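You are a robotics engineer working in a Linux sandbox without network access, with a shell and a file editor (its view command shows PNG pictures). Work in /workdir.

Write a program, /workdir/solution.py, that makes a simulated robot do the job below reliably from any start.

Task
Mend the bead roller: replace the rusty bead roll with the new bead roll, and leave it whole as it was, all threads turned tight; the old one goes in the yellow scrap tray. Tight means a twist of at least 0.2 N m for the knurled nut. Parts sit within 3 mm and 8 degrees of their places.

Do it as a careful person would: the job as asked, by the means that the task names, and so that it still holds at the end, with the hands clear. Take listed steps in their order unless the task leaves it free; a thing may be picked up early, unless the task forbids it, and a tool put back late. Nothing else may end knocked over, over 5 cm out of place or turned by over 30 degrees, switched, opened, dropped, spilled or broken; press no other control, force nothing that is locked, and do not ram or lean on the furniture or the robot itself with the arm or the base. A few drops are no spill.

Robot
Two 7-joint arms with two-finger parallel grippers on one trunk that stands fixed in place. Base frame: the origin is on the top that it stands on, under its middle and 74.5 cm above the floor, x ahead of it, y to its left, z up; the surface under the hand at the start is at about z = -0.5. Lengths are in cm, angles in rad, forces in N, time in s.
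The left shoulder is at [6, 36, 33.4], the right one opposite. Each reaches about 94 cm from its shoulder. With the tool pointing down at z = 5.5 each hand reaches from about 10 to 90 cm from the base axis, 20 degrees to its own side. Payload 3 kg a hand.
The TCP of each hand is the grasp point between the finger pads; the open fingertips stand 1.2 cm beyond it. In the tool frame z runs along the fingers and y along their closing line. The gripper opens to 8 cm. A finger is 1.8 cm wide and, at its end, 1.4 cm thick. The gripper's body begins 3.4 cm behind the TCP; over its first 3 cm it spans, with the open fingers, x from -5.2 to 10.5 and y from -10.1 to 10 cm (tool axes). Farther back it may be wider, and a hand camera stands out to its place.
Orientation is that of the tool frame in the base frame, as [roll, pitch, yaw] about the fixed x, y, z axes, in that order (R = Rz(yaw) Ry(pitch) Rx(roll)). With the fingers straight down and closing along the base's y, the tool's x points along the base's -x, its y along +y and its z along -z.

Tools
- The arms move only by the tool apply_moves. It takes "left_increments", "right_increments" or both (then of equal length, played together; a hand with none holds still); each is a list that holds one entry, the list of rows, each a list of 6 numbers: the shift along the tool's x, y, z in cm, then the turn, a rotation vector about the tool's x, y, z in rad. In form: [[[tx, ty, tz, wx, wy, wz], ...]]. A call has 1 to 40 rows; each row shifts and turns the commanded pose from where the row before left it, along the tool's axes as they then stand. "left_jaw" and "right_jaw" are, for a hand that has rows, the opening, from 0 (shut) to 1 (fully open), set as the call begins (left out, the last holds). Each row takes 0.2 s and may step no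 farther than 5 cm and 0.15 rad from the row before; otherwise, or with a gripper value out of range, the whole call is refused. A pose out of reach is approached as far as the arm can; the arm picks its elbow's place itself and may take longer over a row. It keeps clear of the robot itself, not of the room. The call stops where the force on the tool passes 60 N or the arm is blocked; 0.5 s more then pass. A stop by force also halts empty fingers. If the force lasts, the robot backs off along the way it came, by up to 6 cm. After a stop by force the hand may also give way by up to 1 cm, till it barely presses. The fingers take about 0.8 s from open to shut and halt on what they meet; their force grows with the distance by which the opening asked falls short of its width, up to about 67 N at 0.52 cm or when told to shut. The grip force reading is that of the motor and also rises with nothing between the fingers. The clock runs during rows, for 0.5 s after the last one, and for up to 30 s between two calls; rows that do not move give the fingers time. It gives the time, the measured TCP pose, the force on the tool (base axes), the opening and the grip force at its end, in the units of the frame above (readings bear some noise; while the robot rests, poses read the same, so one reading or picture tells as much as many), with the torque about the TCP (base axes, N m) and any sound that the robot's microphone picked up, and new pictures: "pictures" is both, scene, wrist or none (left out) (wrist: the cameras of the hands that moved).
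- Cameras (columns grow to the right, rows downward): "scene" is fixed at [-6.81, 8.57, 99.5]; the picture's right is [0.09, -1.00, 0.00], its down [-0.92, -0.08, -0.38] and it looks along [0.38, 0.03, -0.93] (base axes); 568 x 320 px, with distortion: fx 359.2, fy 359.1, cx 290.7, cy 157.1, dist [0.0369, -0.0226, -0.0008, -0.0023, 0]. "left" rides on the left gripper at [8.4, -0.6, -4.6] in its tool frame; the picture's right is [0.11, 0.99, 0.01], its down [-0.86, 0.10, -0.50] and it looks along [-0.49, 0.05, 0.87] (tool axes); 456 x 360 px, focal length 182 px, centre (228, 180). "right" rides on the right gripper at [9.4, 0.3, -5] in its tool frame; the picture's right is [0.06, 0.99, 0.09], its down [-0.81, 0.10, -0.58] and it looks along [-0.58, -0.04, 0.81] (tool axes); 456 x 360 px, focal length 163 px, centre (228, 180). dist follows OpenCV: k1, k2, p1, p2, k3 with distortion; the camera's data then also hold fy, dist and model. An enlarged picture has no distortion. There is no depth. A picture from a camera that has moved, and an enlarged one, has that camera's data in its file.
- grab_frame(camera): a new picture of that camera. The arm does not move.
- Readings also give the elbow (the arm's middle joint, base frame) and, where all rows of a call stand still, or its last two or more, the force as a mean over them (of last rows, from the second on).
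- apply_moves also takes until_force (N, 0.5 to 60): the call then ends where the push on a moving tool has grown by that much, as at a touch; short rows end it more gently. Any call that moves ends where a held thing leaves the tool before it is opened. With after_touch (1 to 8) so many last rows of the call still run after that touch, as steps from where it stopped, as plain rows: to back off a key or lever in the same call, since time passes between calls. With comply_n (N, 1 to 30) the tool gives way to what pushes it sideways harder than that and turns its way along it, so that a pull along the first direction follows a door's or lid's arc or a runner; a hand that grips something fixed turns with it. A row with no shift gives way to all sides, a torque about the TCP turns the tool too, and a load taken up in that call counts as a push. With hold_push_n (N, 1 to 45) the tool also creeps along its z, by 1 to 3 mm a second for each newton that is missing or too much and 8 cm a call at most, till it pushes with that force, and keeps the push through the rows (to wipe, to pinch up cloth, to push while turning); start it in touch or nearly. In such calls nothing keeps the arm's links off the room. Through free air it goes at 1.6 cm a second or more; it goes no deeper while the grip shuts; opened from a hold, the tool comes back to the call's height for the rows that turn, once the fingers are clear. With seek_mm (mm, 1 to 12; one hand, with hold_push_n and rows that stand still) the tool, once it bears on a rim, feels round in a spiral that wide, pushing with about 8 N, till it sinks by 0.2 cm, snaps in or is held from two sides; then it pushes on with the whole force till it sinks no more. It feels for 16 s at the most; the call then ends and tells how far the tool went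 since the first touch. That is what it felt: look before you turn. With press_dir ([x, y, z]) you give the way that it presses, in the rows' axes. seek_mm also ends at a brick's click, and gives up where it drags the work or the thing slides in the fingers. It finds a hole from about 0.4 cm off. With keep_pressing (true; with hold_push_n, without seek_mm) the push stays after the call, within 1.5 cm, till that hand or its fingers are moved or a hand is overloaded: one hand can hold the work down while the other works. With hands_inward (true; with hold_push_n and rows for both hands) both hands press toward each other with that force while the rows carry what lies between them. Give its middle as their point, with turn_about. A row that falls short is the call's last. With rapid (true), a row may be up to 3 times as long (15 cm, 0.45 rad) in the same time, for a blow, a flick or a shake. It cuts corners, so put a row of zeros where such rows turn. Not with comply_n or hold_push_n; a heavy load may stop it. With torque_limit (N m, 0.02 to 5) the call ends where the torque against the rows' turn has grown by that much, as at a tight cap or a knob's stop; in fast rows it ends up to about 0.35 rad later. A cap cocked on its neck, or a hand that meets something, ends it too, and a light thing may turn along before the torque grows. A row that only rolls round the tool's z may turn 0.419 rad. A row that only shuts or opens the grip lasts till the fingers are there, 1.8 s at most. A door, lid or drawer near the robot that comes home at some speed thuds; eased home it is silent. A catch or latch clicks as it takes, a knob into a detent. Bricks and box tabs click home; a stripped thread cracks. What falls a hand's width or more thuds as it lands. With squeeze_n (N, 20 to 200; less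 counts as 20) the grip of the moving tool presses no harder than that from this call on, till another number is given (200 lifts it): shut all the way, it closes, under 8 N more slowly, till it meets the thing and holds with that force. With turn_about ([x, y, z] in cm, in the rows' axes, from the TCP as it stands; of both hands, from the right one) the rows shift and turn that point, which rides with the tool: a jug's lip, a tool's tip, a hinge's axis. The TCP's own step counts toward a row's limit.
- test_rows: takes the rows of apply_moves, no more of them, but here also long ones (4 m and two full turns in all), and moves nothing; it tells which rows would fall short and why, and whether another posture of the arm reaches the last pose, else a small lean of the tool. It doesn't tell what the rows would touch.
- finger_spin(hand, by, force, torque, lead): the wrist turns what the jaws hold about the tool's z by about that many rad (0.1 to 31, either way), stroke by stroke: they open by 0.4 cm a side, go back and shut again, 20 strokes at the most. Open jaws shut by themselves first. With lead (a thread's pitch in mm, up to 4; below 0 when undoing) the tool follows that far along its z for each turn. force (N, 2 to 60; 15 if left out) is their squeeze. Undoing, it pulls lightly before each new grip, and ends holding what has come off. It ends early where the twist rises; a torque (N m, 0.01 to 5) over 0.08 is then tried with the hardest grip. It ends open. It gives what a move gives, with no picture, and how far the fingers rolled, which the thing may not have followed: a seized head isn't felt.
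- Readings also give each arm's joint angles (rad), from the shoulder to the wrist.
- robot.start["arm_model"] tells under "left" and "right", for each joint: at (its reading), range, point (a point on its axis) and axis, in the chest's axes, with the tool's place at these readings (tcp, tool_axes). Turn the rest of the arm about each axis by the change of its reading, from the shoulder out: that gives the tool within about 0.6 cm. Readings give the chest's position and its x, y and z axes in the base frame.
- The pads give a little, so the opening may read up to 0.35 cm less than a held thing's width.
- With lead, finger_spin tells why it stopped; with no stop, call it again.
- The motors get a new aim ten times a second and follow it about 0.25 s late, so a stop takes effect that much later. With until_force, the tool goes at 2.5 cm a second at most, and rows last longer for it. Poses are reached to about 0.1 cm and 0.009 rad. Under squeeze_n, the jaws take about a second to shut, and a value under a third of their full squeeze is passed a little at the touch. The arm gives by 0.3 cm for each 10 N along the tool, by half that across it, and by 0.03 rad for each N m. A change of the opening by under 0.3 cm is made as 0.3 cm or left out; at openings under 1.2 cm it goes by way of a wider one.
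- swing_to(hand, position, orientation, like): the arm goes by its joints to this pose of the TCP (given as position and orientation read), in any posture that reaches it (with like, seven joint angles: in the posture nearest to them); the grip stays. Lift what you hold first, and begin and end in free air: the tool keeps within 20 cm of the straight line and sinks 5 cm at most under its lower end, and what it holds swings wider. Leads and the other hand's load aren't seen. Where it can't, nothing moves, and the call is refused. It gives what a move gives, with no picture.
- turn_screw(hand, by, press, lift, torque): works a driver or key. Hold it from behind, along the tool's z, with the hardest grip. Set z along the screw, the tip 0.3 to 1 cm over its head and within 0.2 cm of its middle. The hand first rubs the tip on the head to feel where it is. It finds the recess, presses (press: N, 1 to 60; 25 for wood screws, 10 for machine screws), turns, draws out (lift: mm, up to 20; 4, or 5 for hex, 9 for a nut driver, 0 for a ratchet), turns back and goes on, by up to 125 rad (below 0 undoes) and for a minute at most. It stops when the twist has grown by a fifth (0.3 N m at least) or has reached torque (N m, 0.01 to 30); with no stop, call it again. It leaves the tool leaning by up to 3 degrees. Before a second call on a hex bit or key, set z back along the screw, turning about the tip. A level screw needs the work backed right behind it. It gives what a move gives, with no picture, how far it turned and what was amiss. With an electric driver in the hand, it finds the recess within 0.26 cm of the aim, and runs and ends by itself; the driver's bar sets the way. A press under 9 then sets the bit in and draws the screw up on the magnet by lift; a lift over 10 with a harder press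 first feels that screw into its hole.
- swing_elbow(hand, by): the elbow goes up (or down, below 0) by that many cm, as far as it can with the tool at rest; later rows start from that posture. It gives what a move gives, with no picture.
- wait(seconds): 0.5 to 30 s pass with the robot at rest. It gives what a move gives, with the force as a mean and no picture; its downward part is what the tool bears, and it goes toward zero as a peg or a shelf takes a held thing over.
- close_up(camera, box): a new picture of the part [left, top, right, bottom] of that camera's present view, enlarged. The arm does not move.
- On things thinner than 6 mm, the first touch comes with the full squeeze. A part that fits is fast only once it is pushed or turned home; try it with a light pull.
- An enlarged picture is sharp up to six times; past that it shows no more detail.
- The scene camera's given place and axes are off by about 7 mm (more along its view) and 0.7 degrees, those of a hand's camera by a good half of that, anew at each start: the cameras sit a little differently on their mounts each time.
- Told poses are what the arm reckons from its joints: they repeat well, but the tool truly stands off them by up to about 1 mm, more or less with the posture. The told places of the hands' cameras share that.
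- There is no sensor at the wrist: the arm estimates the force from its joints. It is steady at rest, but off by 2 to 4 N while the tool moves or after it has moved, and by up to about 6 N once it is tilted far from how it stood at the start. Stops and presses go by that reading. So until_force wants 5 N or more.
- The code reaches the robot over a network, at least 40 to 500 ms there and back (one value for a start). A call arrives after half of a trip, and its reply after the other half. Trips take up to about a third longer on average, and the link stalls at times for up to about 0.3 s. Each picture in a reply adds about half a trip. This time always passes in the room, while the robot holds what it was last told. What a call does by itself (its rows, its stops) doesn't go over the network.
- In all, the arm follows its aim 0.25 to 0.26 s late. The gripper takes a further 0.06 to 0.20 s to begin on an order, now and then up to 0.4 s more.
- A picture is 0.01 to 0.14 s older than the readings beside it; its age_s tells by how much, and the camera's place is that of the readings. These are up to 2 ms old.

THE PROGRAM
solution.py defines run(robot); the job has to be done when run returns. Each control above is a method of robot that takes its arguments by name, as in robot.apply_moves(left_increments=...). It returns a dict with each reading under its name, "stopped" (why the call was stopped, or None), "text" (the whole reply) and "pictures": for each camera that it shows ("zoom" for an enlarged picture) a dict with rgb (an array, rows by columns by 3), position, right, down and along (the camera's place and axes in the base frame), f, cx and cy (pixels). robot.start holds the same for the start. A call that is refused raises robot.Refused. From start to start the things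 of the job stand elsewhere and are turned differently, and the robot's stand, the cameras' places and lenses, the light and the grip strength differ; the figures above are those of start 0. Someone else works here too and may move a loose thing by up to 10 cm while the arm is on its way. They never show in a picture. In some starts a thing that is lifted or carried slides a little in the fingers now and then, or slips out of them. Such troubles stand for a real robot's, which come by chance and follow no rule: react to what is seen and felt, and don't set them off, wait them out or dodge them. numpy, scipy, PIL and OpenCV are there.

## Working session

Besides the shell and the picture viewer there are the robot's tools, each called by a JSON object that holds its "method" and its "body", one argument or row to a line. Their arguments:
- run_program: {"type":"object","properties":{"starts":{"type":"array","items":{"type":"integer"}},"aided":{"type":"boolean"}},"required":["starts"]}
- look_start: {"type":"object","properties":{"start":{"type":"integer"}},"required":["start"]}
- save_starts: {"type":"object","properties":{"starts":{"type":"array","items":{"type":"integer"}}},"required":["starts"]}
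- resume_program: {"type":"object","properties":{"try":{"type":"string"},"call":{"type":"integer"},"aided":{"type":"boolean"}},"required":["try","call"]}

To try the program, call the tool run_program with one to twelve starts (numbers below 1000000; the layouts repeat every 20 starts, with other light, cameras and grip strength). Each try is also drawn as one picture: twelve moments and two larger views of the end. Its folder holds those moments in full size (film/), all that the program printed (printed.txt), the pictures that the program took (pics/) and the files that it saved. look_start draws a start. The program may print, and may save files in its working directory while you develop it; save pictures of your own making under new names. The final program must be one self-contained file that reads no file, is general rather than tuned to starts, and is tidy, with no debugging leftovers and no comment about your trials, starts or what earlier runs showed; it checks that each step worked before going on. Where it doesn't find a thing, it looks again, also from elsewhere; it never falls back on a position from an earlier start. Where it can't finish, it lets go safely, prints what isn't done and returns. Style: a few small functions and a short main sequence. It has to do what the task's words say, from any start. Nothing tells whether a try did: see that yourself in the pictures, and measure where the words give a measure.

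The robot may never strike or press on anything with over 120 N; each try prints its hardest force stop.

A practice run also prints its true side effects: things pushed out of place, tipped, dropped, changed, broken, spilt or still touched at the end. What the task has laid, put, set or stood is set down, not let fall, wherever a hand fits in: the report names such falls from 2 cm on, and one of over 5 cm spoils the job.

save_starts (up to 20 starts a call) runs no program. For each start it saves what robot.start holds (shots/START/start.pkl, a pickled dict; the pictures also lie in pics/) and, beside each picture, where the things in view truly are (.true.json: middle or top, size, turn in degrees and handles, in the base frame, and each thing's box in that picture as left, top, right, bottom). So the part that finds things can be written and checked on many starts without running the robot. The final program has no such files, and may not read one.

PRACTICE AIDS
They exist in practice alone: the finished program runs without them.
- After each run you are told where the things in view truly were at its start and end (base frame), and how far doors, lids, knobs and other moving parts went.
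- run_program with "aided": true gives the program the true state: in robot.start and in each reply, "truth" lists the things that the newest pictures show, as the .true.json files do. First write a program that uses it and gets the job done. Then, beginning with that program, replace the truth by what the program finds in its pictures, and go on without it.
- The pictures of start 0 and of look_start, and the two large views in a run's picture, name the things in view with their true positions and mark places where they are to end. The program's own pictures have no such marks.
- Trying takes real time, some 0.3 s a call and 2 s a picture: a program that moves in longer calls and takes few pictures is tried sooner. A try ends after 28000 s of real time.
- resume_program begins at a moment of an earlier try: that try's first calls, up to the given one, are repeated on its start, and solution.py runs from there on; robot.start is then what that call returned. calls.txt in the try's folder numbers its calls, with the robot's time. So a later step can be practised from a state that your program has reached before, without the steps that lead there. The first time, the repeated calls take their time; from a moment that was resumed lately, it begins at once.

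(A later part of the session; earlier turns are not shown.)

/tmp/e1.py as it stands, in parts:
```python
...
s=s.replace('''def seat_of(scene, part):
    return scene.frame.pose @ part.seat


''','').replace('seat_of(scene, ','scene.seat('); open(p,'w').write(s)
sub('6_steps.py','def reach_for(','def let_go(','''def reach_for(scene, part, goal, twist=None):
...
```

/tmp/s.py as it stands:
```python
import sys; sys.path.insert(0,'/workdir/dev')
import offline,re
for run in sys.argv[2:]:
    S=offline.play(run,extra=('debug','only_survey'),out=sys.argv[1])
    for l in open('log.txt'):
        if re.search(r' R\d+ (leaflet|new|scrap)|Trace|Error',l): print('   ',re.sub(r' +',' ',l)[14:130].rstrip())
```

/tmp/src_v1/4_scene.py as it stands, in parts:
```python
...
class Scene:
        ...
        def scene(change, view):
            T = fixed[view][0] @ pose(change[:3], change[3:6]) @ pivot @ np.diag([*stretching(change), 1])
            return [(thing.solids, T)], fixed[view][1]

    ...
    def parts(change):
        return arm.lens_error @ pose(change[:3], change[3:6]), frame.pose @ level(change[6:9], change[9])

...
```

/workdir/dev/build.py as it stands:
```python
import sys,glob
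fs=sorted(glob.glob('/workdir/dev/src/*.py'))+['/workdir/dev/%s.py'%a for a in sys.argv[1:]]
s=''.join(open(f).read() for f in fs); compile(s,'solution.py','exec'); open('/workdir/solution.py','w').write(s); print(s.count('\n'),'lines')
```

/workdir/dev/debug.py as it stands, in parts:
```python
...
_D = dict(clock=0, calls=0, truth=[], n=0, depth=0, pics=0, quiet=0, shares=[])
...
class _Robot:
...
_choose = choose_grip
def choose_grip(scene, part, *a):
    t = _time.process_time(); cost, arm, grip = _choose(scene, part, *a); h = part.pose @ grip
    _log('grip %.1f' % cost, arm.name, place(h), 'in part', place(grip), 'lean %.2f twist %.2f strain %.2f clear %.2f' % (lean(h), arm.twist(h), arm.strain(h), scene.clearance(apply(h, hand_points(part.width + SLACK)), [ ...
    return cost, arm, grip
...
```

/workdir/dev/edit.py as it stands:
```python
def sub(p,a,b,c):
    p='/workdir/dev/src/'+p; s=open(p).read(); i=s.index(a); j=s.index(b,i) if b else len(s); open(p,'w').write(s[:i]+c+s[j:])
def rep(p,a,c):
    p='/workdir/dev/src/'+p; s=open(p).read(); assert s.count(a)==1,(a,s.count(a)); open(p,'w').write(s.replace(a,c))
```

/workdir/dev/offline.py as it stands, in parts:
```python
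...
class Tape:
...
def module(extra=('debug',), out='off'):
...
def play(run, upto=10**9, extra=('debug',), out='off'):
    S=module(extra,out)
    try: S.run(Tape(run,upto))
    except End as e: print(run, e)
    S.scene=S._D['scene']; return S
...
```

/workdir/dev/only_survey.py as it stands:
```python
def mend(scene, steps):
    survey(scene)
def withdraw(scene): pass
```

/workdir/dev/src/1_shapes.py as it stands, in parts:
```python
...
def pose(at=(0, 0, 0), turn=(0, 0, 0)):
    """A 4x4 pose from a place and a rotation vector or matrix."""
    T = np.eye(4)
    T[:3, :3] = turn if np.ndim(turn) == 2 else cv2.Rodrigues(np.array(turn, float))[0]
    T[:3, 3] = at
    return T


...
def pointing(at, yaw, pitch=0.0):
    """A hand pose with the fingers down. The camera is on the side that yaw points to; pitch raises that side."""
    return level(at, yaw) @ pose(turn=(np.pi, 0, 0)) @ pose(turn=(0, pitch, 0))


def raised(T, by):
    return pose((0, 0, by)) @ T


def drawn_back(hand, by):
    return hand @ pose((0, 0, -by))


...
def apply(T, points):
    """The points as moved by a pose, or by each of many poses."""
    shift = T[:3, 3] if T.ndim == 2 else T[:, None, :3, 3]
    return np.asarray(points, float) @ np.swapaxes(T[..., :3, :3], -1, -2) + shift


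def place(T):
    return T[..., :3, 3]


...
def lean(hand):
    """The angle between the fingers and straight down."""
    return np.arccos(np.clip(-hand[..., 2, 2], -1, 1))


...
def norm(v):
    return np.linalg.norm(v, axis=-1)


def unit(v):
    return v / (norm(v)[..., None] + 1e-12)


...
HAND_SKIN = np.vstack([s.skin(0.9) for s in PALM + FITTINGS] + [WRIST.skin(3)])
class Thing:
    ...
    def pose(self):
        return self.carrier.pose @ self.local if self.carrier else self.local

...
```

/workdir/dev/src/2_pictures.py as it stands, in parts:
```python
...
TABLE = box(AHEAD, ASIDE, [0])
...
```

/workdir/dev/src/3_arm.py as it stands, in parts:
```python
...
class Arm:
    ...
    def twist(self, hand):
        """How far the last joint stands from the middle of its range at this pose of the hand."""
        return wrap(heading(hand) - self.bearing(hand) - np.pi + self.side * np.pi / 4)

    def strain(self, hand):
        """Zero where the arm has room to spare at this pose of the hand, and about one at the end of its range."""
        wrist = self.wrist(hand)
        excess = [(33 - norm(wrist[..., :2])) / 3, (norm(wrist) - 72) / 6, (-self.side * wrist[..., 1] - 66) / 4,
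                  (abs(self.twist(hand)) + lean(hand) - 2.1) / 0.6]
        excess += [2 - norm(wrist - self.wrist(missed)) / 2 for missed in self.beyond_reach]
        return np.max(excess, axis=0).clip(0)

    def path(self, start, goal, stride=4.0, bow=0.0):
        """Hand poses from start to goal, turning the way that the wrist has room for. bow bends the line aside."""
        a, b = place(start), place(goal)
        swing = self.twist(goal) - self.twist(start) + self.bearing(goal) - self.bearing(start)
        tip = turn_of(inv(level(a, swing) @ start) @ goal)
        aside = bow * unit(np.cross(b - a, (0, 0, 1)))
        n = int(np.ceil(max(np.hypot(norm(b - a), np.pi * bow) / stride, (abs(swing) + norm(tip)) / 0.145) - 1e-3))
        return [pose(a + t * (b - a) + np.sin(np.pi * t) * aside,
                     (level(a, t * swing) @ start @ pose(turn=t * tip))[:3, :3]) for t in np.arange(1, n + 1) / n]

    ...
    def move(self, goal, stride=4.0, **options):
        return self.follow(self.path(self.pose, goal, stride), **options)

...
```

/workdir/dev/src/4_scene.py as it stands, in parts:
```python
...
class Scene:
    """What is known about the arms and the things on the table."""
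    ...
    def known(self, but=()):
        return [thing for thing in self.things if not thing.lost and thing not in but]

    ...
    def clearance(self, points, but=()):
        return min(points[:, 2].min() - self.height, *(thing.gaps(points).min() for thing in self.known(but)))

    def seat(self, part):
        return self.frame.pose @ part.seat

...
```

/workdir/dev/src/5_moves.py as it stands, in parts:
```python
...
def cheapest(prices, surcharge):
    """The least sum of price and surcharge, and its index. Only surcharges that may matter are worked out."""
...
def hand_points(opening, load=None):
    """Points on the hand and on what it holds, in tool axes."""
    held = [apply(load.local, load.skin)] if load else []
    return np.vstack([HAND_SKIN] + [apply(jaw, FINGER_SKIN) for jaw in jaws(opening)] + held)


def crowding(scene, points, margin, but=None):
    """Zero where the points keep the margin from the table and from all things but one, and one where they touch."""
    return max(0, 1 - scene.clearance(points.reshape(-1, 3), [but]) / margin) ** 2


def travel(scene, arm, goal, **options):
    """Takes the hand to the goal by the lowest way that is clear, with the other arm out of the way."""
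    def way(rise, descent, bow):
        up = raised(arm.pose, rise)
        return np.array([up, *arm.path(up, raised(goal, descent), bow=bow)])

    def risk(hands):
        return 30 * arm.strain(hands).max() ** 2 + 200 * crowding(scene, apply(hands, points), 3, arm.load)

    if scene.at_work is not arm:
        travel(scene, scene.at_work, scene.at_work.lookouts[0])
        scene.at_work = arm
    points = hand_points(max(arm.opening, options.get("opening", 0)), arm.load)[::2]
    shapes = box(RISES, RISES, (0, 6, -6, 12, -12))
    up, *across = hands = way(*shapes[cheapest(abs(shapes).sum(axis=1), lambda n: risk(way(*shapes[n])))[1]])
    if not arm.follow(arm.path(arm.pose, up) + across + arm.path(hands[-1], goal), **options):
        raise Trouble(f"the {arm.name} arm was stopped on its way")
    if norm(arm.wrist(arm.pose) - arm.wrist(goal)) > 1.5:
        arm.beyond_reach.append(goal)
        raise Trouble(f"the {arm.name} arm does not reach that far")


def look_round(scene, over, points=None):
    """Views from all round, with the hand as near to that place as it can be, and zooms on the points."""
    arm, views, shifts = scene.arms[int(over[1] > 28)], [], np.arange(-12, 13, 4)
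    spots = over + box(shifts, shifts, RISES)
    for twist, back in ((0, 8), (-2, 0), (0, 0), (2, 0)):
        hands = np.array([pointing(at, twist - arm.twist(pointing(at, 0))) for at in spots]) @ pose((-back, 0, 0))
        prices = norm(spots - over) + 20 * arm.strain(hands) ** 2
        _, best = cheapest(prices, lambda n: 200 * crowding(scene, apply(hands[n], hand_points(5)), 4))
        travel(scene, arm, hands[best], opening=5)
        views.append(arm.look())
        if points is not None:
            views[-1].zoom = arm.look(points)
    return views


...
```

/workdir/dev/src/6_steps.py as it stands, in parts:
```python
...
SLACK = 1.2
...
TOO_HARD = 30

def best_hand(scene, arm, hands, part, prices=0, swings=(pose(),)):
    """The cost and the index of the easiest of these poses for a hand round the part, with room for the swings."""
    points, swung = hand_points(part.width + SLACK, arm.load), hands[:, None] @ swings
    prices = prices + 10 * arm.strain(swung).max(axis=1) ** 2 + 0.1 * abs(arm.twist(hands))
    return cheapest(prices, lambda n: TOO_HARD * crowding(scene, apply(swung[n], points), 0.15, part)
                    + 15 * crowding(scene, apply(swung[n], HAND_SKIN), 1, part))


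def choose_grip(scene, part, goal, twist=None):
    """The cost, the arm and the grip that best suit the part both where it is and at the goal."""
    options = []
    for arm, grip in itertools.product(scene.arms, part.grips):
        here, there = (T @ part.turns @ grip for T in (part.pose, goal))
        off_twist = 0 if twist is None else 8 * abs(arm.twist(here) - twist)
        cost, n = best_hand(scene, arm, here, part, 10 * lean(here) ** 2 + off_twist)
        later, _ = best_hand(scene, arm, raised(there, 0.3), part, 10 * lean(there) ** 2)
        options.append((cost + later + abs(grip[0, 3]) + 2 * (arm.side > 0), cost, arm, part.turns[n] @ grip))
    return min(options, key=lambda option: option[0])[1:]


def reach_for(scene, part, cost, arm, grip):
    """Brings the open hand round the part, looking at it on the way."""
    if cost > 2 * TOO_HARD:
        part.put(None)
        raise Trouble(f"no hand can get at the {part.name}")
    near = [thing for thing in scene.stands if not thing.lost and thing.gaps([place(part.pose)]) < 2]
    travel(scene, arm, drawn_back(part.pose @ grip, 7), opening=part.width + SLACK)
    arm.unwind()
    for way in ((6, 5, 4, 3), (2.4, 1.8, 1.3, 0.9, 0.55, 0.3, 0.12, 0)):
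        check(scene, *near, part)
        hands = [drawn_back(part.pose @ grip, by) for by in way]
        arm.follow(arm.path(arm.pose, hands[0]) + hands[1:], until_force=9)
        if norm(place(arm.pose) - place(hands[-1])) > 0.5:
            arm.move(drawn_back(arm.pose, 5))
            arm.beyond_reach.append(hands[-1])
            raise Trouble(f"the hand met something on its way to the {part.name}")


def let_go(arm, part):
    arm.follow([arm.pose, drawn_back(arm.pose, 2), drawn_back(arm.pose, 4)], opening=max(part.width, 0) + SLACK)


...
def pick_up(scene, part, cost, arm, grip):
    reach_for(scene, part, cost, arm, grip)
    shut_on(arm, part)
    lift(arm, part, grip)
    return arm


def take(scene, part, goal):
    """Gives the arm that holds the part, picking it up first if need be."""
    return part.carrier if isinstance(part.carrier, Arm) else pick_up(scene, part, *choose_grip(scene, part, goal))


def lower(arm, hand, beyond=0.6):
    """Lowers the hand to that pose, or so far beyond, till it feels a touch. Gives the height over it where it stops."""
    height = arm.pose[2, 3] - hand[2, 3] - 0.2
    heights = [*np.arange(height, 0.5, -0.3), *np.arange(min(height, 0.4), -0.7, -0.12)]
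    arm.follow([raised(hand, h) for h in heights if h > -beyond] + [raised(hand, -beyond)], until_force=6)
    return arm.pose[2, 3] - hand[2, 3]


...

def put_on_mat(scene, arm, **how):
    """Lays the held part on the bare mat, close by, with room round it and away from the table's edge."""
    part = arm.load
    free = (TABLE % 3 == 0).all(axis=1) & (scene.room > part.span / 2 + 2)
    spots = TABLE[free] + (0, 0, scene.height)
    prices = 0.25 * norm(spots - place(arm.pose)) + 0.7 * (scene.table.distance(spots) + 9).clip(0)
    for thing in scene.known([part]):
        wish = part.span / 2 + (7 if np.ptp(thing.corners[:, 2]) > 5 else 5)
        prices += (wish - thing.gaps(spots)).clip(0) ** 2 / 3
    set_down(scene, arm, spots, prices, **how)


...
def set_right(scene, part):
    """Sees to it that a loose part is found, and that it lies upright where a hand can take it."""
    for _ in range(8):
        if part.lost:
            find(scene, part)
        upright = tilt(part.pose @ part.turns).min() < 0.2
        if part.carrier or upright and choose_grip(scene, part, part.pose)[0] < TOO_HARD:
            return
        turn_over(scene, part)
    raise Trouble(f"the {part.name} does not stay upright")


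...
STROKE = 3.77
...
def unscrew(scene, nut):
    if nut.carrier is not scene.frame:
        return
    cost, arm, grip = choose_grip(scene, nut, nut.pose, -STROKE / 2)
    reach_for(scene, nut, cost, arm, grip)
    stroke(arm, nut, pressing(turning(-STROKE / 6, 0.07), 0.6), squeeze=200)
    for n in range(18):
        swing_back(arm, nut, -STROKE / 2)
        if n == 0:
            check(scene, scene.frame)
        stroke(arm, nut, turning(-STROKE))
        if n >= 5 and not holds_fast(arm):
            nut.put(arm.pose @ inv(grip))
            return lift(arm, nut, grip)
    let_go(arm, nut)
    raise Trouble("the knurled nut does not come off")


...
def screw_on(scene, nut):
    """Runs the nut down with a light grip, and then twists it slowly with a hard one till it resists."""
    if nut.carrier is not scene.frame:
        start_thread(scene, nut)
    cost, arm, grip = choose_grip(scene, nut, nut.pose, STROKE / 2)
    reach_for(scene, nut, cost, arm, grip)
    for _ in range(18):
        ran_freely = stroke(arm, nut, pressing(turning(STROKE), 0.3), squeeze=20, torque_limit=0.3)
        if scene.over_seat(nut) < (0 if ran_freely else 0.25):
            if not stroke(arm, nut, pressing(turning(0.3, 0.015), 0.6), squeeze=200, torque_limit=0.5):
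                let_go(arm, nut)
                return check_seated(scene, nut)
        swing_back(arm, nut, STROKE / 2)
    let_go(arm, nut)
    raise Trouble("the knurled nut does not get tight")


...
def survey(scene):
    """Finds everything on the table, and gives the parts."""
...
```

```bash
cd /workdir; cat > /tmp/t.py <<'EOF'
import sys; sys.path.insert(0,'/workdir/dev')
import offline, pickle
S=offline.play('022_start7',163); globals().update({k:v for k,v in S.__dict__.items() if k[0]!='_'})
new=scene.things[-1]; arm=scene.arms[1]; goal=scene.seat(new)
for grip in new.grips:
    here, there = (T @ new.turns @ grip for T in (new.pose, goal))
    c,n=best_hand(scene,arm,here,new,10*lean(here)**2); l,m=best_hand(scene,arm,raised(there,.3),new,10*lean(there)**2)
    cl=lambda h: scene.clearance(apply(h,hand_points(new.width+SLACK)),[new])
    print('x %.1f p %.2f here %.1f (strain %.2f clear %.2f) there %.1f (strain %.2f clear %.2f)'%(grip[0,3],lean(grip),c,arm.strain(here[n]),cl(here[n]),l,arm.strain(there[m]),cl(raised(there[m],.3))))
EOF
python3 /tmp/t.py
```

```text
022_start7 end
x 1.6 p 0.00 here 110.1 (strain 3.31 clear 0.20) there 2.2 (strain 0.00 clear 0.69)
x 1.5 p 0.15 here 189.2 (strain 4.34 clear 0.14) there 1.2 (strain 0.27 clear 1.32)
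x 1.5 p 0.30 here 307.1 (strain 5.35 clear 0.05) there 0.9 (strain 0.00 clear 1.06)
x 1.4 p 0.45 here 418.1 (strain 1.50 clear -0.39) there 16.1 (strain 0.00 clear 0.11)
x 1.4 p 0.60 here 322.0 (strain 0.61 clear -0.33) there 420.4 (strain 0.00 clear -0.39)
x -1.6 p 0.00 here 110.0 (strain 3.31 clear 0.20) there 4.4 (strain 0.00 clear 0.33)
x -1.6 p 0.15 here 56.8 (strain 2.28 clear 0.10) there 8.7 (strain 0.00 clear 0.23)
x -1.6 p 0.30 here 21.3 (strain 1.42 clear 0.35) there 73.8 (strain 0.00 clear -0.05)
x -1.7 p 0.45 here 4.4 (strain 0.45 clear 0.33) there 440.4 (strain 0.00 clear -0.40)
x -1.7 p 0.60 here 4.1 (strain 0.00 clear 0.28) there 585.6 (strain 0.00 clear -0.49)
x 2.4 p 0.00 here 93.6 (strain 3.05 clear 0.20) there 2.2 (strain 0.00 clear 0.69)
x 2.3 p 0.15 here 169.2 (strain 4.08 clear 0.11) there 1.2 (strain 0.00 clear 0.73)
x 2.3 p 0.30 here 282.5 (strain 5.10 clear 0.02) there 1.1 (strain 0.13 clear 0.65)
x 2.2 p 0.45 here 337.1 (strain 1.77 clear -0.33) there 16.1 (strain 0.00 clear 0.11)
x 2.2 p 0.60 here 384.3 (strain 0.87 clear -0.38) there 175.8 (strain 0.00 clear -0.19)
x -2.4 p 0.00 here 93.5 (strain 3.05 clear 0.20) there 4.1 (strain 0.00 clear 0.33)
x -2.4 p 0.15 here 41.6 (strain 2.02 clear 0.21) there 8.1 (strain 0.00 clear 0.23)
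x -2.4 p 0.30 here 11.9 (strain 1.02 clear 0.21) there 17.9 (strain 0.00 clear 0.12)
x -2.5 p 0.45 here 2.8 (strain 0.18 clear 0.47) there 142.4 (strain 0.00 clear -0.15)
x -2.5 p 0.60 here 4.1 (strain 0.00 clear 0.44) there 435.1 (strain 0.00 clear -0.40)
```

```bash
cd /workdir && cat > /tmp/e.py <<'EOF'
import sys; sys.path.insert(0,'/workdir/dev')
from edit import *
sub('3_arm.py','    def strain(','    def path(','''    def strain(self, hand):
        """Zero where the arm has room to spare at this pose of the hand, and about one at the end of its range."""
        wrist, other = self.wrist(hand), self.shoulder * (1, -1, 1)
        excess = [(33 - norm(wrist[..., :2])) / 3, (norm(wrist) - 72) / 6, (-self.side * wrist[..., 1] - 66) / 4,
                  (abs(self.twist(hand)) + lean(hand) - 2.1) / 0.6]
        excess += [(26 - norm((place(drawn_back(hand, by)) - other)[..., :2])) / 3 for by in (5, 21)]
        excess += [2 - norm(wrist - self.wrist(missed)) / 2 for missed in self.beyond_reach]
        return np.max(excess, axis=0).clip(0)

    def upright_at(self, spots, twist=0.0):
        """Hand poses at the spots, with the fingers straight down and the last joint at that twist."""
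        return np.array([pointing(at, twist - self.twist(pointing(at, 0))) for at in spots])

''')
rep('5_moves.py','''np.array([pointing(at, twist - arm.twist(pointing(at, 0))) for at in spots]) @ pose((-back, 0, 0))''','''arm.upright_at(spots, twist) @ pose((-back, 0, 0))''')
rep('5_moves.py','''        arm.beyond_reach.append(goal)
''','''        arm.beyond_reach += [goal, arm.pose]
        arm.move(pose(6 * unit(place(arm.lookouts[0] - arm.pose))) @ arm.pose, stride=1, until_force=9)
''')
sub('6_steps.py','def best_hand(','def reach_for(','''def best_hand(scene, arm, hands, part, prices=0, swings=(pose(),)):
    """The cost and the index of the easiest of these poses for a hand round the part, with room for the swings."""
    points, swung = hand_points(part.width + SLACK, arm.load), hands[:, None] @ swings
    prices = prices + 10 * arm.strain(swung).max(axis=1) ** 2 + 0.1 * abs(arm.twist(hands)) + 1e4 * (lean(hands) > 0.9)
    return cheapest(prices, lambda n: TOO_HARD * crowding(scene, apply(swung[n], points), 0.15, part)
                    + 15 * crowding(scene, apply(swung[n], HAND_SKIN), 1, part))


def choose_grip(scene, part, goal=None, twist=None):
    """The cost, the arm and the grip that best suit the part where it is and, if there is one, at the goal."""
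    best = np.inf, None, None
    for arm, grip in itertools.product(scene.arms, part.grips):
        here = part.pose @ part.turns @ grip
        prices = 10 * lean(here) ** 2 + abs(grip[0, 3]) + 1 + arm.side
        if twist is not None:
            prices += 8 * abs(arm.twist(here) - twist)
        if min(prices + 10 * arm.strain(here) ** 2) < best[0]:
            cost, n = best_hand(scene, arm, here, part, prices)
            if goal is not None and cost < best[0]:
                there = raised(goal, 0.3) @ part.turns @ grip
                cost += best_hand(scene, arm, there, part, 10 * lean(there) ** 2)[0]
            best = min(best, (cost, arm, part.turns[n] @ grip), key=lambda option: option[0])
    return best


''')
sub('6_steps.py','def take(','def lower(','''def take(scene, part, goal):
    """Gives the arm that holds the part fit for the goal. A part that lies badly for that is first laid elsewhere."""
    if isinstance(part.carrier, Arm):
        return part.carrier
    if not part.carrier and choose_grip(scene, part, goal)[0] > TOO_HARD / 2:
        put_on_mat(scene, pick_up(scene, part, *choose_grip(scene, part)))
    return pick_up(scene, part, *choose_grip(scene, part, goal))


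''')
sub('6_steps.py','def put_on_mat(','    for thing in scene.known([part])','''def put_on_mat(scene, arm, **how):
    """Lays the held part on the bare mat, close by, within easy reach and with room round it."""
    part = arm.load
    free = (TABLE % 3 == 0).all(axis=1) & (scene.room > part.span / 2 + 2)
    spots = TABLE[free] + (0, 0, scene.height)
    prices = (0.25 * norm(spots - place(arm.pose)) + 0.7 * (part.span / 2 + 7 - scene.room[free]).clip(0)
              + 20 * arm.strain(arm.upright_at(spots)))
''')
rep('6_steps.py','choose_grip(scene, part, part.pose)[0]','choose_grip(scene, part)[0]')
rep('6_steps.py','choose_grip(scene, nut, nut.pose, -STROKE / 2)','choose_grip(scene, nut, twist=-STROKE / 2)')
rep('6_steps.py','choose_grip(scene, nut, nut.pose, STROKE / 2)','choose_grip(scene, nut, twist=STROKE / 2)')
rep('6_steps.py','max(part.width, 0)','part.width')
EOF
python3 /tmp/e.py && python3 dev/build.py debug; python3 dev/lg.py 022_start8 24 45
```

```text
1454 lines
 33.6 25 m005 bead roller OK - sc [0.74 0.75] d [0.22 0.03 -0.16] [0.0, 0.0, 0.0] ERR [0.03 0.01 -0.11] yaw 0 tilt 0/0 0.5s
 33.6 25 = size_up 0.967
 33.6 25 R006 new roll OK 4 4 ERR [-0.15 0. -0.03] yaw 0 tilt 11/0 0.5s [0.58 0.95] [0.45 0.86] [0.36 1.]
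 33.6 25 > unscrew knurled nut
 33.6 25 grip 4.4 right [16.01 8.79 11.09] in part [0. 0. 1.55] lean 0.00 twist -2.29 strain 0.31 clear 0.35 0.0s
 33.6 25 > reach_for knurled nut right
 54.7 26 . r 29 {jaw: 0.5} [15.97 8.82 18.32] F [-0.2 1.1 -1.3] Mz 0.13 w 4.01 
 54.7 27 m007 bead roller OK - sc [0.91 0.9] d [-0.05 -0.03 0.] [0.0, 0.0, -0.001] ERR [-0.04 -0.02 0.] yaw 0 tilt 0/0 0.1s
 54.7 28 m008 knurled nut OK bead sc [0.86 1.] d [-0. 0. 0.22] [-0.0, -0.0, 0.004] ERR [0.06 -0.04 -0.05] yaw 19 tilt 0/0 0.0s
 57.2 29 . r 4 {uf: 9} [15.98 8.74 14.3] F [0.2 0.9 0.5] Mz 0.16 w 4.01 
 57.2 30 m009 bead roller OK - sc [0.92 0.83] d [0.01 0. -0.] [0.0, 0.0, 0.001] ERR [-0.03 -0.02 -0.] yaw 0 tilt 0/0 0.1s
 57.2 31 m010 knurled nut OK bead sc [0.9 0.97] d [0.01 -0. 0.01] [0.0, 0.0, 0.0] ERR [0.06 -0.04 -0.04] yaw 19 tilt 0/0 0.0s
 59.9 32 . r 8 {uf: 9} [15.98 8.74 11.39] F [-0.5 1.3 -0.4] Mz 0.27 w 4.01 
 63.3 33 . r 12 {sq: 200, jaw: 0.0} [16. 8.83 11.4] F [-1. 4. 2.5] Mz 0.08 w 2.8 
 64.7 34 . r 3 {jaw: 0.5} [16.03 8.79 11.35] F [-0.4 1. 1.] Mz 0.15 w 4.0 
 64.7 35 m011 bead roller OK - sc [0.93 0.66] d [0.03 0.04 -0.02] [0.0, 0.0, -0.002] ERR [0. 0.02 -0.02] yaw 0 tilt 0/0 0.1s
 68.2 36 . r 10 {sq: 30, jaw: 0.0} [15.94 8.75 11.41] F [0.3 1. -0.3] Mz 0.05 w 2.82 
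 71.3 37 . r 12 {jaw: 0.5} [15.97 8.79 11.44] F [-0.2 0.2 -0.2] Mz 0.06 w 4.02 
 74.5 38 . r 10 {sq: 30, jaw: 0.0} [15.97 8.74 11.51] F [-0.7 1.1 1.] Mz 0.02 w 2.81 
 77.5 39 . r 11 {jaw: 0.5} [16. 8.73 11.54] F [0.1 1.4 0.4] Mz 0.03 w 4.01 
 80.7 40 . r 10 {sq: 30, jaw: 0.0} [15.97 8.72 11.58] F [-0.5 0. -0.8] Mz 0.01 w 2.81 
 83.7 41 . r 11 {jaw: 0.5} [15.99 8.78 11.63] F [0.4 1.6 -0.1] Mz 0.13 w 4.01 
 86.9 42 . r 10 {sq: 30, jaw: 0.0} [15.94 8.74 11.69] F [-1.4 -0.9 0.4] Mz 0.05 w 2.8 
 90.0 43 . r 11 {jaw: 0.5} [15.99 8.73 11.71] F [-0.4 1.7 -0.9] Mz 0.08 w 4.0 
 93.2 44 . r 10 {sq: 30, jaw: 0.0} [15.96 8.71 11.78] F [-1.2 -1. 0.9] Mz 0.01 w 2.8 
 96.4 45 . r 12 {jaw: 0.5} [16.02 8.74 11.81] F [-0.2 1.2 0.6] Mz 0.06 w 4.0 
```

{"method": "run_program", "body": {
  "starts": [4,7,8,9],
  "aided": true
}}

```text
start 4: the program ran to its end; ended at 35 s after 24 calls; force stops 0; side effects: none; picture: runs/023_start4/film.png
truly, at the start (base frame, cm): bead roller frame middle [27.5, 10.3, 5.3], turned -90.0 degrees; new bead roll middle [28.1, 37.6, 2.9], turned -138.0 degrees; bridge bar middle [27.5, 10.3, 9.5], turned -90.0 degrees; bearing keeper middle [27.5, 15.2, 7.9], turned -90.0 degrees; bearing keeper middle [27.6, 5.5, 7.9], turned -90.0 degrees; knurled nut middle [27.5, 18.1, 10.8], turned -39.0 degrees; knurled nut middle [27.6, 2.6, 10.7], turned 41.0 degrees; rusty bead roll middle [27.5, 10.3, 6.1], turned -90.0 degrees; yellow scrap tray top [27.6, -16.2, 0.3], turned -70.0 degrees; bead roller leaflet middle [52.9, 17.2, 13.2], turned -91.0 degrees
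truly, at the end (base frame, cm): bead roller frame middle [27.5, 10.3, 5.3], turned -90.0 degrees; new bead roll middle [28.1, 37.6, 2.9], turned -138.0 degrees; bridge bar middle [27.5, 10.3, 9.5], turned -90.0 degrees; bearing keeper middle [27.5, 15.2, 7.9], turned -90.0 degrees; bearing keeper middle [27.6, 5.5, 7.9], turned -90.0 degrees; knurled nut middle [27.5, 18.1, 10.8], turned -39.0 degrees; knurled nut middle [27.6, 2.6, 10.7], turned 41.0 degrees; rusty bead roll middle [27.5, 10.3, 6.1], turned -90.0 degrees; yellow scrap tray top [27.6, -16.2, 0.3], turned -70.0 degrees; bead roller leaflet middle [52.9, 17.2, 13.2], turned -91.0 degrees; scrap tray middle [27.6, -16.2, 1.4], turned -70.0 degrees; roll rest middle [30.5, 38.2, 1.7], turned -109.0 degrees; shop rag middle [51.0, 91.4, 17.0], its own corners [[46.0, 98.0, 16.2], [53.0, 99.2, 16.3], [63.2, 90.1, 18.8], [47.0, 79.3, 16.4]], 53% lying open
all last):
  File "solution.py", line 1452, in run
    try: _run(_Robot(robot))
         ~~~~^^^^^^^^^^^^^^^
  File "solution.py", line 1340, in run
    mend(scene, steps)
    ~~~~^^^^^^^^^^^^^^
  File "solution.py", line 1333, in mend
    attempt(steps[0][0], scene, steps[0][1])
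    ~~~~~~~^^^^^^^^^^^^^^^^^^^^^^^^^^^^^^^^^
  File "solution.py", line 1299, in attempt
    return step(scene, *parts)
  File "solution.py", line 1393, in g
    r = f(*a, **k)
  File "solution.py", line 1244, in unscrew
    cost, arm, grip = choose_grip(scene, nut, twist=-STROKE / 2)
                      ~~~~~~~~~~~^^^^^^^^^^^^^^^^^^^^^^^^^^^^^^^
TypeError: choose_grip() got an unexpected keyword argument 'twist'

clock 34 calls 24 pics 16 real 41 cpu 11

start 7: the program ran to its end; ended at 30 s after 24 calls; force stops 0; side effects: none; picture: runs/023_start7/film.png
truly, at the start (base frame, cm): bead roller frame middle [26.4, 15.1, 5.2], turned -75.0 degrees; new bead roll middle [25.9, 40.6, 2.8], turned -161.0 degrees; bridge bar middle [26.4, 15.1, 9.3], turned -75.0 degrees; bearing keeper middle [25.1, 19.7, 7.7], turned -75.0 degrees; bearing keeper middle [27.6, 10.5, 7.7], turned -75.0 degrees; knurled nut middle [24.4, 22.4, 10.4], turned 170.0 degrees; knurled nut middle [28.3, 7.8, 10.5], turned 177.0 degrees; rusty bead roll middle [26.4, 15.1, 5.9], turned -75.0 degrees; bead roller leaflet middle [49.1, 11.8, 13.2], turned -96.0 degrees; roll rest middle [25.3, 42.3, 1.6], turned -89.0 degrees
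truly, at the end (base frame, cm): bead roller frame middle [26.4, 15.1, 5.2], turned -75.0 degrees; new bead roll middle [25.9, 40.6, 2.8], turned -161.0 degrees; bridge bar middle [26.4, 15.1, 9.3], turned -75.0 degrees; bearing keeper middle [25.1, 19.7, 7.7], turned -75.0 degrees; bearing keeper middle [27.6, 10.5, 7.7], turned -75.0 degrees; knurled nut middle [24.4, 22.4, 10.4], turned 170.0 degrees; knurled nut middle [28.3, 7.8, 10.5], turned 177.0 degrees; rusty bead roll middle [26.4, 15.1, 5.9], turned -75.0 degrees; yellow scrap tray top [22.4, -16.0, 0.3], turned -74.0 degrees; bead roller leaflet middle [49.1, 11.8, 13.2], turned -96.0 degrees; roll rest middle [25.3, 42.3, 1.6], turned -89.0 degrees; scrap tray middle [22.4, -16.0, 1.3], turned -74.0 degrees; shop rag middle [55.3, 86.2, 17.0], its own corners [[51.1, 93.3, 16.1], [58.2, 93.7, 16.2], [67.3, 83.5, 18.8], [49.9, 74.7, 16.4]], 53% lying open; orange t-shirt middle [20.2, 81.1, 4.0], its own corners (two of the hem, then the upper outer ends) [[9.3, 82.3, 0.7], [22.0, 82.1, 0.0], [9.5, 71.8, 1.0], [13.2, 88.7, 0.0]], the middle of its top edge [31.8, 77.8, 0.4], 13% lying open
all last):
  File "solution.py", line 1452, in run
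    try: _run(_Robot(robot))
         ~~~~^^^^^^^^^^^^^^^
  File "solution.py", line 1340, in run
    mend(scene, steps)
    ~~~~^^^^^^^^^^^^^^
  File "solution.py", line 1333, in mend
    attempt(steps[0][0], scene, steps[0][1])
    ~~~~~~~^^^^^^^^^^^^^^^^^^^^^^^^^^^^^^^^^
  File "solution.py", line 1299, in attempt
    return step(scene, *parts)
  File "solution.py", line 1393, in g
    r = f(*a, **k)
  File "solution.py", line 1244, in unscrew
    cost, arm, grip = choose_grip(scene, nut, twist=-STROKE / 2)
                      ~~~~~~~~~~~^^^^^^^^^^^^^^^^^^^^^^^^^^^^^^^
TypeError: choose_grip() got an unexpected keyword argument 'twist'

clock 30 calls 24 pics 16 real 44 cpu 12

start 8: the program ran to its end; ended at 34 s after 25 calls; force stops 0; side effects: none; picture: runs/023_start8/film.png
truly, at the start (base frame, cm): bead roller frame middle [23.2, 11.6, 5.0], turned -159.0 degrees; new bead roll middle [25.7, 43.4, 2.6], turned -156.0 degrees; bridge bar middle [23.2, 11.6, 9.2], turned -159.0 degrees; knurled nut middle [30.4, 14.4, 10.5], turned -30.0 degrees; knurled nut middle [15.9, 8.8, 10.5], turned 3.0 degrees; yellow scrap tray top [31.7, -12.9, 0.1], turned -89.0 degrees; bead roller leaflet middle [52.9, 8.8, 13.0], turned -85.0 degrees
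truly, at the end (base frame, cm): bead roller frame middle [23.2, 11.6, 5.0], turned -159.0 degrees; new bead roll middle [25.7, 43.4, 2.6], turned -156.0 degrees; bridge bar middle [23.2, 11.6, 9.2], turned -159.0 degrees; bearing keeper middle [27.7, 13.3, 7.6], turned -159.0 degrees; bearing keeper middle [18.6, 9.8, 7.6], turned -159.0 degrees; knurled nut middle [30.4, 14.4, 10.5], turned -30.0 degrees; knurled nut middle [15.9, 8.8, 10.5], turned 3.0 degrees; rusty bead roll middle [23.2, 11.6, 5.8], turned -159.0 degrees; yellow scrap tray top [31.7, -12.9, 0.1], turned -89.0 degrees; bead roller leaflet middle [52.9, 8.8, 13.0], turned -85.0 degrees; scrap tray middle [31.7, -12.9, 1.1], turned -89.0 degrees; roll rest middle [22.9, 44.3, 1.4], turned -84.0 degrees; shop rag middle [42.7, 93.1, 16.8], its own corners [[37.1, 99.2, 15.9], [43.9, 101.0, 16.0], [55.0, 93.0, 18.6], [39.9, 80.7, 16.1]], 53% lying open
all last):
  File "solution.py", line 1452, in run
    try: _run(_Robot(robot))
         ~~~~^^^^^^^^^^^^^^^
  File "solution.py", line 1340, in run
    mend(scene, steps)
    ~~~~^^^^^^^^^^^^^^
  File "solution.py", line 1333, in mend
    attempt(steps[0][0], scene, steps[0][1])
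    ~~~~~~~^^^^^^^^^^^^^^^^^^^^^^^^^^^^^^^^^
  File "solution.py", line 1299, in attempt
    return step(scene, *parts)
  File "solution.py", line 1393, in g
    r = f(*a, **k)
  File "solution.py", line 1244, in unscrew
    cost, arm, grip = choose_grip(scene, nut, twist=-STROKE / 2)
                      ~~~~~~~~~~~^^^^^^^^^^^^^^^^^^^^^^^^^^^^^^^
TypeError: choose_grip() got an unexpected keyword argument 'twist'

clock 34 calls 25 pics 16 real 46 cpu 13

start 9: the program ran to its end; ended at 37 s after 25 calls; force stops 0; side effects: none; picture: runs/023_start9/film.png
truly, at the start (base frame, cm): bead roller frame middle [37.5, 18.6, 5.2], turned -76.0 degrees; new bead roll middle [32.0, 41.4, 2.7], turned 21.0 degrees; bridge bar middle [37.5, 18.6, 9.5], turned -76.0 degrees; bearing keeper middle [36.3, 23.4, 7.8], turned -76.0 degrees; bearing keeper middle [38.8, 13.8, 7.8], turned -76.0 degrees; knurled nut middle [35.6, 26.3, 10.6], turned -76.0 degrees; knurled nut middle [39.5, 10.9, 10.6], turned 177.0 degrees; rusty bead roll middle [37.5, 18.6, 5.9], turned -76.0 degrees; roll rest middle [32.0, 41.4, 1.5], turned -123.0 degrees; bead roller leaflet middle [59.2, 10.1, 13.0], turned -91.0 degrees
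truly, at the end (base frame, cm): bead roller frame middle [37.5, 18.6, 5.2], turned -76.0 degrees; new bead roll middle [32.0, 41.4, 2.7], turned 21.0 degrees; bridge bar middle [37.5, 18.6, 9.5], turned -76.0 degrees; bearing keeper middle [36.3, 23.4, 7.8], turned -76.0 degrees; bearing keeper middle [38.8, 13.8, 7.8], turned -76.0 degrees; knurled nut middle [35.6, 26.3, 10.6], turned -76.0 degrees; knurled nut middle [39.5, 10.9, 10.6], turned 177.0 degrees; rusty bead roll middle [37.5, 18.6, 5.9], turned -76.0 degrees; yellow scrap tray top [29.2, -20.1, 0.1], turned -90.0 degrees; bead roller leaflet middle [59.2, 10.1, 13.0], turned -91.0 degrees; roll rest middle [32.0, 41.4, 1.5], turned -123.0 degrees; shop rag middle [56.0, 89.7, 16.8], its own corners [[51.0, 96.3, 15.9], [58.0, 97.4, 16.0], [68.1, 88.2, 18.6], [51.9, 77.6, 16.1]], 53% lying open; scrap tray middle [29.2, -20.1, 1.1], turned -90.0 degrees; orange t-shirt middle [21.6, 80.8, 3.8], its own corners (two of the hem, then the upper outer ends) [[10.6, 80.8, 0.4], [23.3, 82.0, -0.2], [12.0, 70.4, 0.8], [13.8, 87.5, -0.2]], the middle of its top edge [33.5, 78.8, 0.2], 13% lying open
all last):
  File "solution.py", line 1452, in run
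    try: _run(_Robot(robot))
         ~~~~^^^^^^^^^^^^^^^
  File "solution.py", line 1340, in run
    mend(scene, steps)
    ~~~~^^^^^^^^^^^^^^
  File "solution.py", line 1333, in mend
    attempt(steps[0][0], scene, steps[0][1])
    ~~~~~~~^^^^^^^^^^^^^^^^^^^^^^^^^^^^^^^^^
  File "solution.py", line 1299, in attempt
    return step(scene, *parts)
  File "solution.py", line 1393, in g
    r = f(*a, **k)
  File "solution.py", line 1244, in unscrew
    cost, arm, grip = choose_grip(scene, nut, twist=-STROKE / 2)
                      ~~~~~~~~~~~^^^^^^^^^^^^^^^^^^^^^^^^^^^^^^^
TypeError: choose_grip() got an unexpected keyword argument 'twist'

clock 36 calls 25 pics 16 real 48 cpu 14
```

```bash
cd /workdir && sed -i 's/^def choose_grip(scene, part, \*a):/def choose_grip(scene, part, *a, **k):/; s/_choose(scene, part, \*a);/_choose(scene, part, *a, **k);/' dev/debug.py && cat > dev/dry.py <<'EOF'
"""dry.py OUT RUN...: survey from the tape, then a purely kinematic robot (no vision) to smoke-test the planning"""
import sys; sys.path.insert(0,'/workdir/dev')
import offline, numpy as np, re, types
from scipy.spatial.transform import Rotation
class Kin:
    class Refused(Exception): pass
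    def __init__(s,S,scene):
        s.S=S; s.scene=scene; s.start={}; s.T={a.name:a.pose.copy() for a in scene.arms}; s.w={a.name:a.opening for a in scene.arms}; s.t=0; s.worst=[]
    def apply_moves(s,**kw):
        S=s.S; h='left' if 'left_increments' in kw else 'right'; arm=s.scene.arms[h=='left']; stopped=None
        if h+'_jaw' in kw: s.w[h]=8*kw[h+'_jaw'] or 2.8
        for r in kw[h+'_increments'][0]:
            assert all(isinstance(v,(int,float)) for v in r), r
            assert S.norm(r[:3])<=5 and (S.norm(r[3:])<=0.15 or S.norm(r[3:5])==0 and abs(r[5])<=.4191), r
            s.T[h]=s.T[h]@S.pose(r[:3],r[3:]); s.t+=.2
            if 'until_force' not in kw and S.norm(r[:3])>2.1:
                s.worst.append((round(float(s.scene.clearance(S.apply(s.T[h],S.hand_points(s.w[h],arm.load)),[arm.load])),2),round(float(arm.strain(s.T[h])),2),S._D['calls']))
        if kw.get('torque_limit')==.5: stopped='torque'
        out=dict(clock=s.t,stopped=stopped,text='')
        for n,T in s.T.items(): out.update({n+'_position':T[:3,3].copy(),n+'_orientation':Rotation.from_matrix(T[:3,:3]).as_euler('xyz'),n+'_gripper_width':s.w[n],n+'_joint angles':[0]*7,n+'_ft_force':[0]*3,n+'_moment':[0]*3})
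        return out
def setup(run,out):
    S=offline.module(out=out); scene=S.Scene(S._Robot(offline.Tape(run))); parts=S.survey(scene)
    kin=Kin(S,scene)
    for a in scene.arms: a.robot=S._Robot(kin)
    S.Arm.look=lambda self,points=None: types.SimpleNamespace(arm=self)
    S.Scene.measure=lambda *a,**k: 1.3
    S.holds_fast=lambda arm: bool(arm.load) or arm.pose[2,3]>(scene.seat(parts[0][0])@parts[0][0].grips[0])[2,3]+.7
    S.survey=lambda scene: parts
    return S,scene,parts,kin
if __name__=='__main__':
    for run in sys.argv[2:]:
        try: S,scene,parts,kin=setup(run,sys.argv[1])
        except offline.End as e: print(run,e); continue
        spots=[]; f=S.put_on_mat
        def p(scene,arm,**k):
            part=arm.load; f(scene,arm,**k); spots.append('%s%s'%(part.name[:3],S.place(part.pose)[:2].round().astype(int)))
        S.put_on_mat=p
        S.mend(scene,[]); S.withdraw(scene)
        g=re.findall(r'grip (\S+) (\w).*\n.*reach_for',open('log.txt').read())
        print(run,' '.join(a+b for a,b in g),'|',*spots,'| clear',min(kin.worst),'strain',max(kin.worst,key=lambda w:w[1]))
EOF
(python3 dev/dry.py off 023_start{4,7,8,9} 021_start2{0,1} > /tmp/o1 2>&1 & python3 dev/dry.py off2 021_start2{3,5,6} 021_start30 > /tmp/o2 2>&1; wait); cat /tmp/o1 /tmp/o2
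```

```text
Trying again: the new roll has not gone home.
Trying again: the new roll has not gone home.
Trying again: the new roll has not gone home.
Trying again: the new roll has not gone home.
Trying again: the new roll has not gone home.
Trying again: the new roll has not gone home.
Trying again: the new roll has not gone home.
Traceback (most recent call last):
  File "/workdir/dev/dry.py", line 39, in <module>
    S.mend(scene,[]); S.withdraw(scene)
    ~~~~~~^^^^^^^^^^
  File "/workdir/dev/src/6_steps.py", line 357, in mend
    attempt(steps[0][0], scene, steps[0][1])
    ~~~~~~~^^^^^^^^^^^^^^^^^^^^^^^^^^^^^^^^^
  File "/workdir/dev/src/6_steps.py", line 323, in attempt
    return step(scene, *parts)
  File "/workdir/dev/debug.py", line 45, in g
    r = f(*a, **k)
  File "/workdir/dev/src/6_steps.py", line 223, in fit
    raise Trouble(f"the {part.name} has not gone home")
S.Trouble: the new roll has not gone home
021_start23 differs at call 16: apply_moves, was grab_frame
Trying again: the new roll has not gone home.
Trying again: the new roll has not gone home.
Trying again: the new roll has not gone home.
Trying again: the new roll has not gone home.
Trying again: the new roll has not gone home.
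Trying again: the new roll has not gone home.
Trying again: the new roll has not gone home.
Traceback (most recent call last):
  File "/workdir/dev/dry.py", line 39, in <module>
    S.mend(scene,[]); S.withdraw(scene)
    ~~~~~~^^^^^^^^^^
  File "/workdir/dev/src/6_steps.py", line 357, in mend
    attempt(steps[0][0], scene, steps[0][1])
    ~~~~~~~^^^^^^^^^^^^^^^^^^^^^^^^^^^^^^^^^
  File "/workdir/dev/src/6_steps.py", line 323, in attempt
    return step(scene, *parts)
  File "/workdir/dev/debug.py", line 45, in g
    r = f(*a, **k)
  File "/workdir/dev/src/6_steps.py", line 223, in fit
    raise Trouble(f"the {part.name} has not gone home")
S.Trouble: the new roll has not gone home
```

```bash
cd /workdir && python3 - <<'EOF'
p='dev/dry.py'; s=open(p).read()
s=s.replace("scene=S.Scene(S._Robot(offline.Tape(run))); parts=S.survey(scene)","""tape=offline.Tape(run); scene=S.Scene(S._Robot(tape)); travel=S.travel
    def taped(scene,arm,goal,**k):
        while tape.recs[tape.n+1][0]=='apply_moves': arm.play([S.STILL])
    S.travel=taped; parts=S.survey(scene); S.travel=travel
    lower=S.lower; S.lower=lambda arm,hand,beyond=0: lower(arm,hand,0)""")
open(p,'w').write(s)
EOF
(python3 dev/dry.py off 023_start{4,7,8,9} 021_start2{0,1} > /tmp/o1 2>&1 & python3 dev/dry.py off2 021_start2{2,3,5,6} 021_start30 > /tmp/o2 2>&1; wait); cat /tmp/o1 /tmp/o2 | cut -c1-330
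```

```text
023_start4 0.5r 0.9r 0.1r 0.1r 0.1r 2.3r 13.8r 0.1r 0.7r 0.1r 0.0r 0.7r 0.2r 1.7r | knu[15  0] knu[15  9] bri[ 51 -21] kee[ 42 -12] kee[36 27] | clear (1.33, 0.0, 41) strain (3.12, 1.07, 107)
023_start7 2.3r 12.1r 0.0r 0.0r 1.8r 3.6r 7.5l 5.0l 0.6r 0.9r 0.0r 0.1r 1.5r 11.2r 11.4r | knu[15  6] knu[15  0] bri[ 45 -24] kee[30  0] kee[33 30] new[42 51] | clear (1.33, 0.0, 62) strain (3.02, 1.05, 62)
023_start8 1.6r 4.4r 0.3r 0.3r 0.3r 2.2r 6.8l 4.0l 0.3r 0.2r 0.3r 0.0r 2.2r 0.1r 0.3r | knu[33 30] knu[18 -3] bri[ 51 -30] kee[36  3] kee[30  3] new[42 48] | clear (1.24, 0.0, 187) strain (3.12, 0.09, 109)
023_start9 2.0r 1.2r 0.0r 0.0r 0.0r 2.8r 10.1l 0.0r 0.0r 0.0r 0.0r 1.2r 0.0r 2.0r | knu[24 15] knu[39  0] bri[ 54 -30] kee[27  6] kee[18  9] | clear (1.57, 0.0, 63) strain (3.0, 0.52, 109)
021_start20 1.2r 0.8r 0.2r 0.2r 0.2r 2.6r 6.1l 4.2l 0.2r 0.3r 0.2r 0.1r 2.0r 0.0r 1.6r | knu[36 -3] knu[36 27] bri[ 48 -33] kee[ 39 -24] kee[15 12] new[45 45] | clear (1.57, 0.0, 90) strain (3.1, 0.14, 187)
021_start21 1.6r 2.4r 0.2r 0.2r 0.2r 5.1l 7.7l 0.3r 0.2r 0.2r 0.0r 2.2r 0.0r 1.4r | knu[33  0] knu[ 36 -21] bri[ 48 -30] kee[36 24] kee[36  9] | clear (1.56, 0.0, 91) strain (3.01, 0.35, 115)
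021_start22 1.6r 0.3r 0.1r 0.0r 0.1r 4.4l 11.5l 3.8l 1.8r 0.1r 0.1r 0.1r 0.8r 0.1r 1.2r | knu[36 -9] knu[33 12] bri[ 51 -33] kee[36 -3] kee[30 21] new[36 51] | clear (1.38, 0.0, 192) strain (3.02, 0.57, 109)
021_start23 0.2r 0.3r 0.2r 0.2r 0.2r 2.2r 5.0l 4.7l 0.2r 0.2r 0.2r 0.1r 1.0r 0.0r 1.1r | knu[39 12] knu[18  3] bri[ 54 -18] kee[36  6] kee[15  9] new[45 57] | clear (1.28, 0.0, 64) strain (3.08, 0.28, 135)
021_start25 11.4r 1.6r 0.0r 0.3r 0.0r 1.6r 8.9r 0.1r 0.0r 0.0r 10.0r 10.5r 0.0r 2.2r | knu[33 24] knu[39  6] bri[ 57 -27] kee[36 15] kee[42 18] | clear (1.58, 0.0, 90) strain (3.0, 1.0, 42)
021_start26 1.5r 0.2r 0.0r 0.0r 0.1r 3.0r 1.8r 0.0r 0.8r 0.0r 0.0r 0.7r 0.0r 1.0r | knu[18 -3] knu[24 12] bri[ 51 -39] kee[18  6] kee[42 18] | clear (1.24, 0.0, 142) strain (5.36, 0.14, 175)
021_start30 1.8r 1.3r 0.2r 0.2r 0.2r 3.6l 3.6l 0.2r 0.2r 0.2r 0.1r 1.9r 0.0r 2.1r | knu[18  0] knu[39 -3] bri[ 48 -24] kee[18 12] kee[33 27] | clear (0.94, 0.0, 42) strain (3.02, 0.41, 95)
```

```bash
cd /workdir && python3 - <<'EOF'
import sys; sys.path.insert(0,'/workdir/dev')
from edit import *
rep('6_steps.py','if not part.carrier and choose_grip(scene, part, goal)[0] > TOO_HARD / 2:','if not (part.carrier or part.small) and choose_grip(scene, part, goal)[0] > TOO_HARD / 3:')
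EOF
python3 dev/build.py debug
```

```text
1454 lines
```

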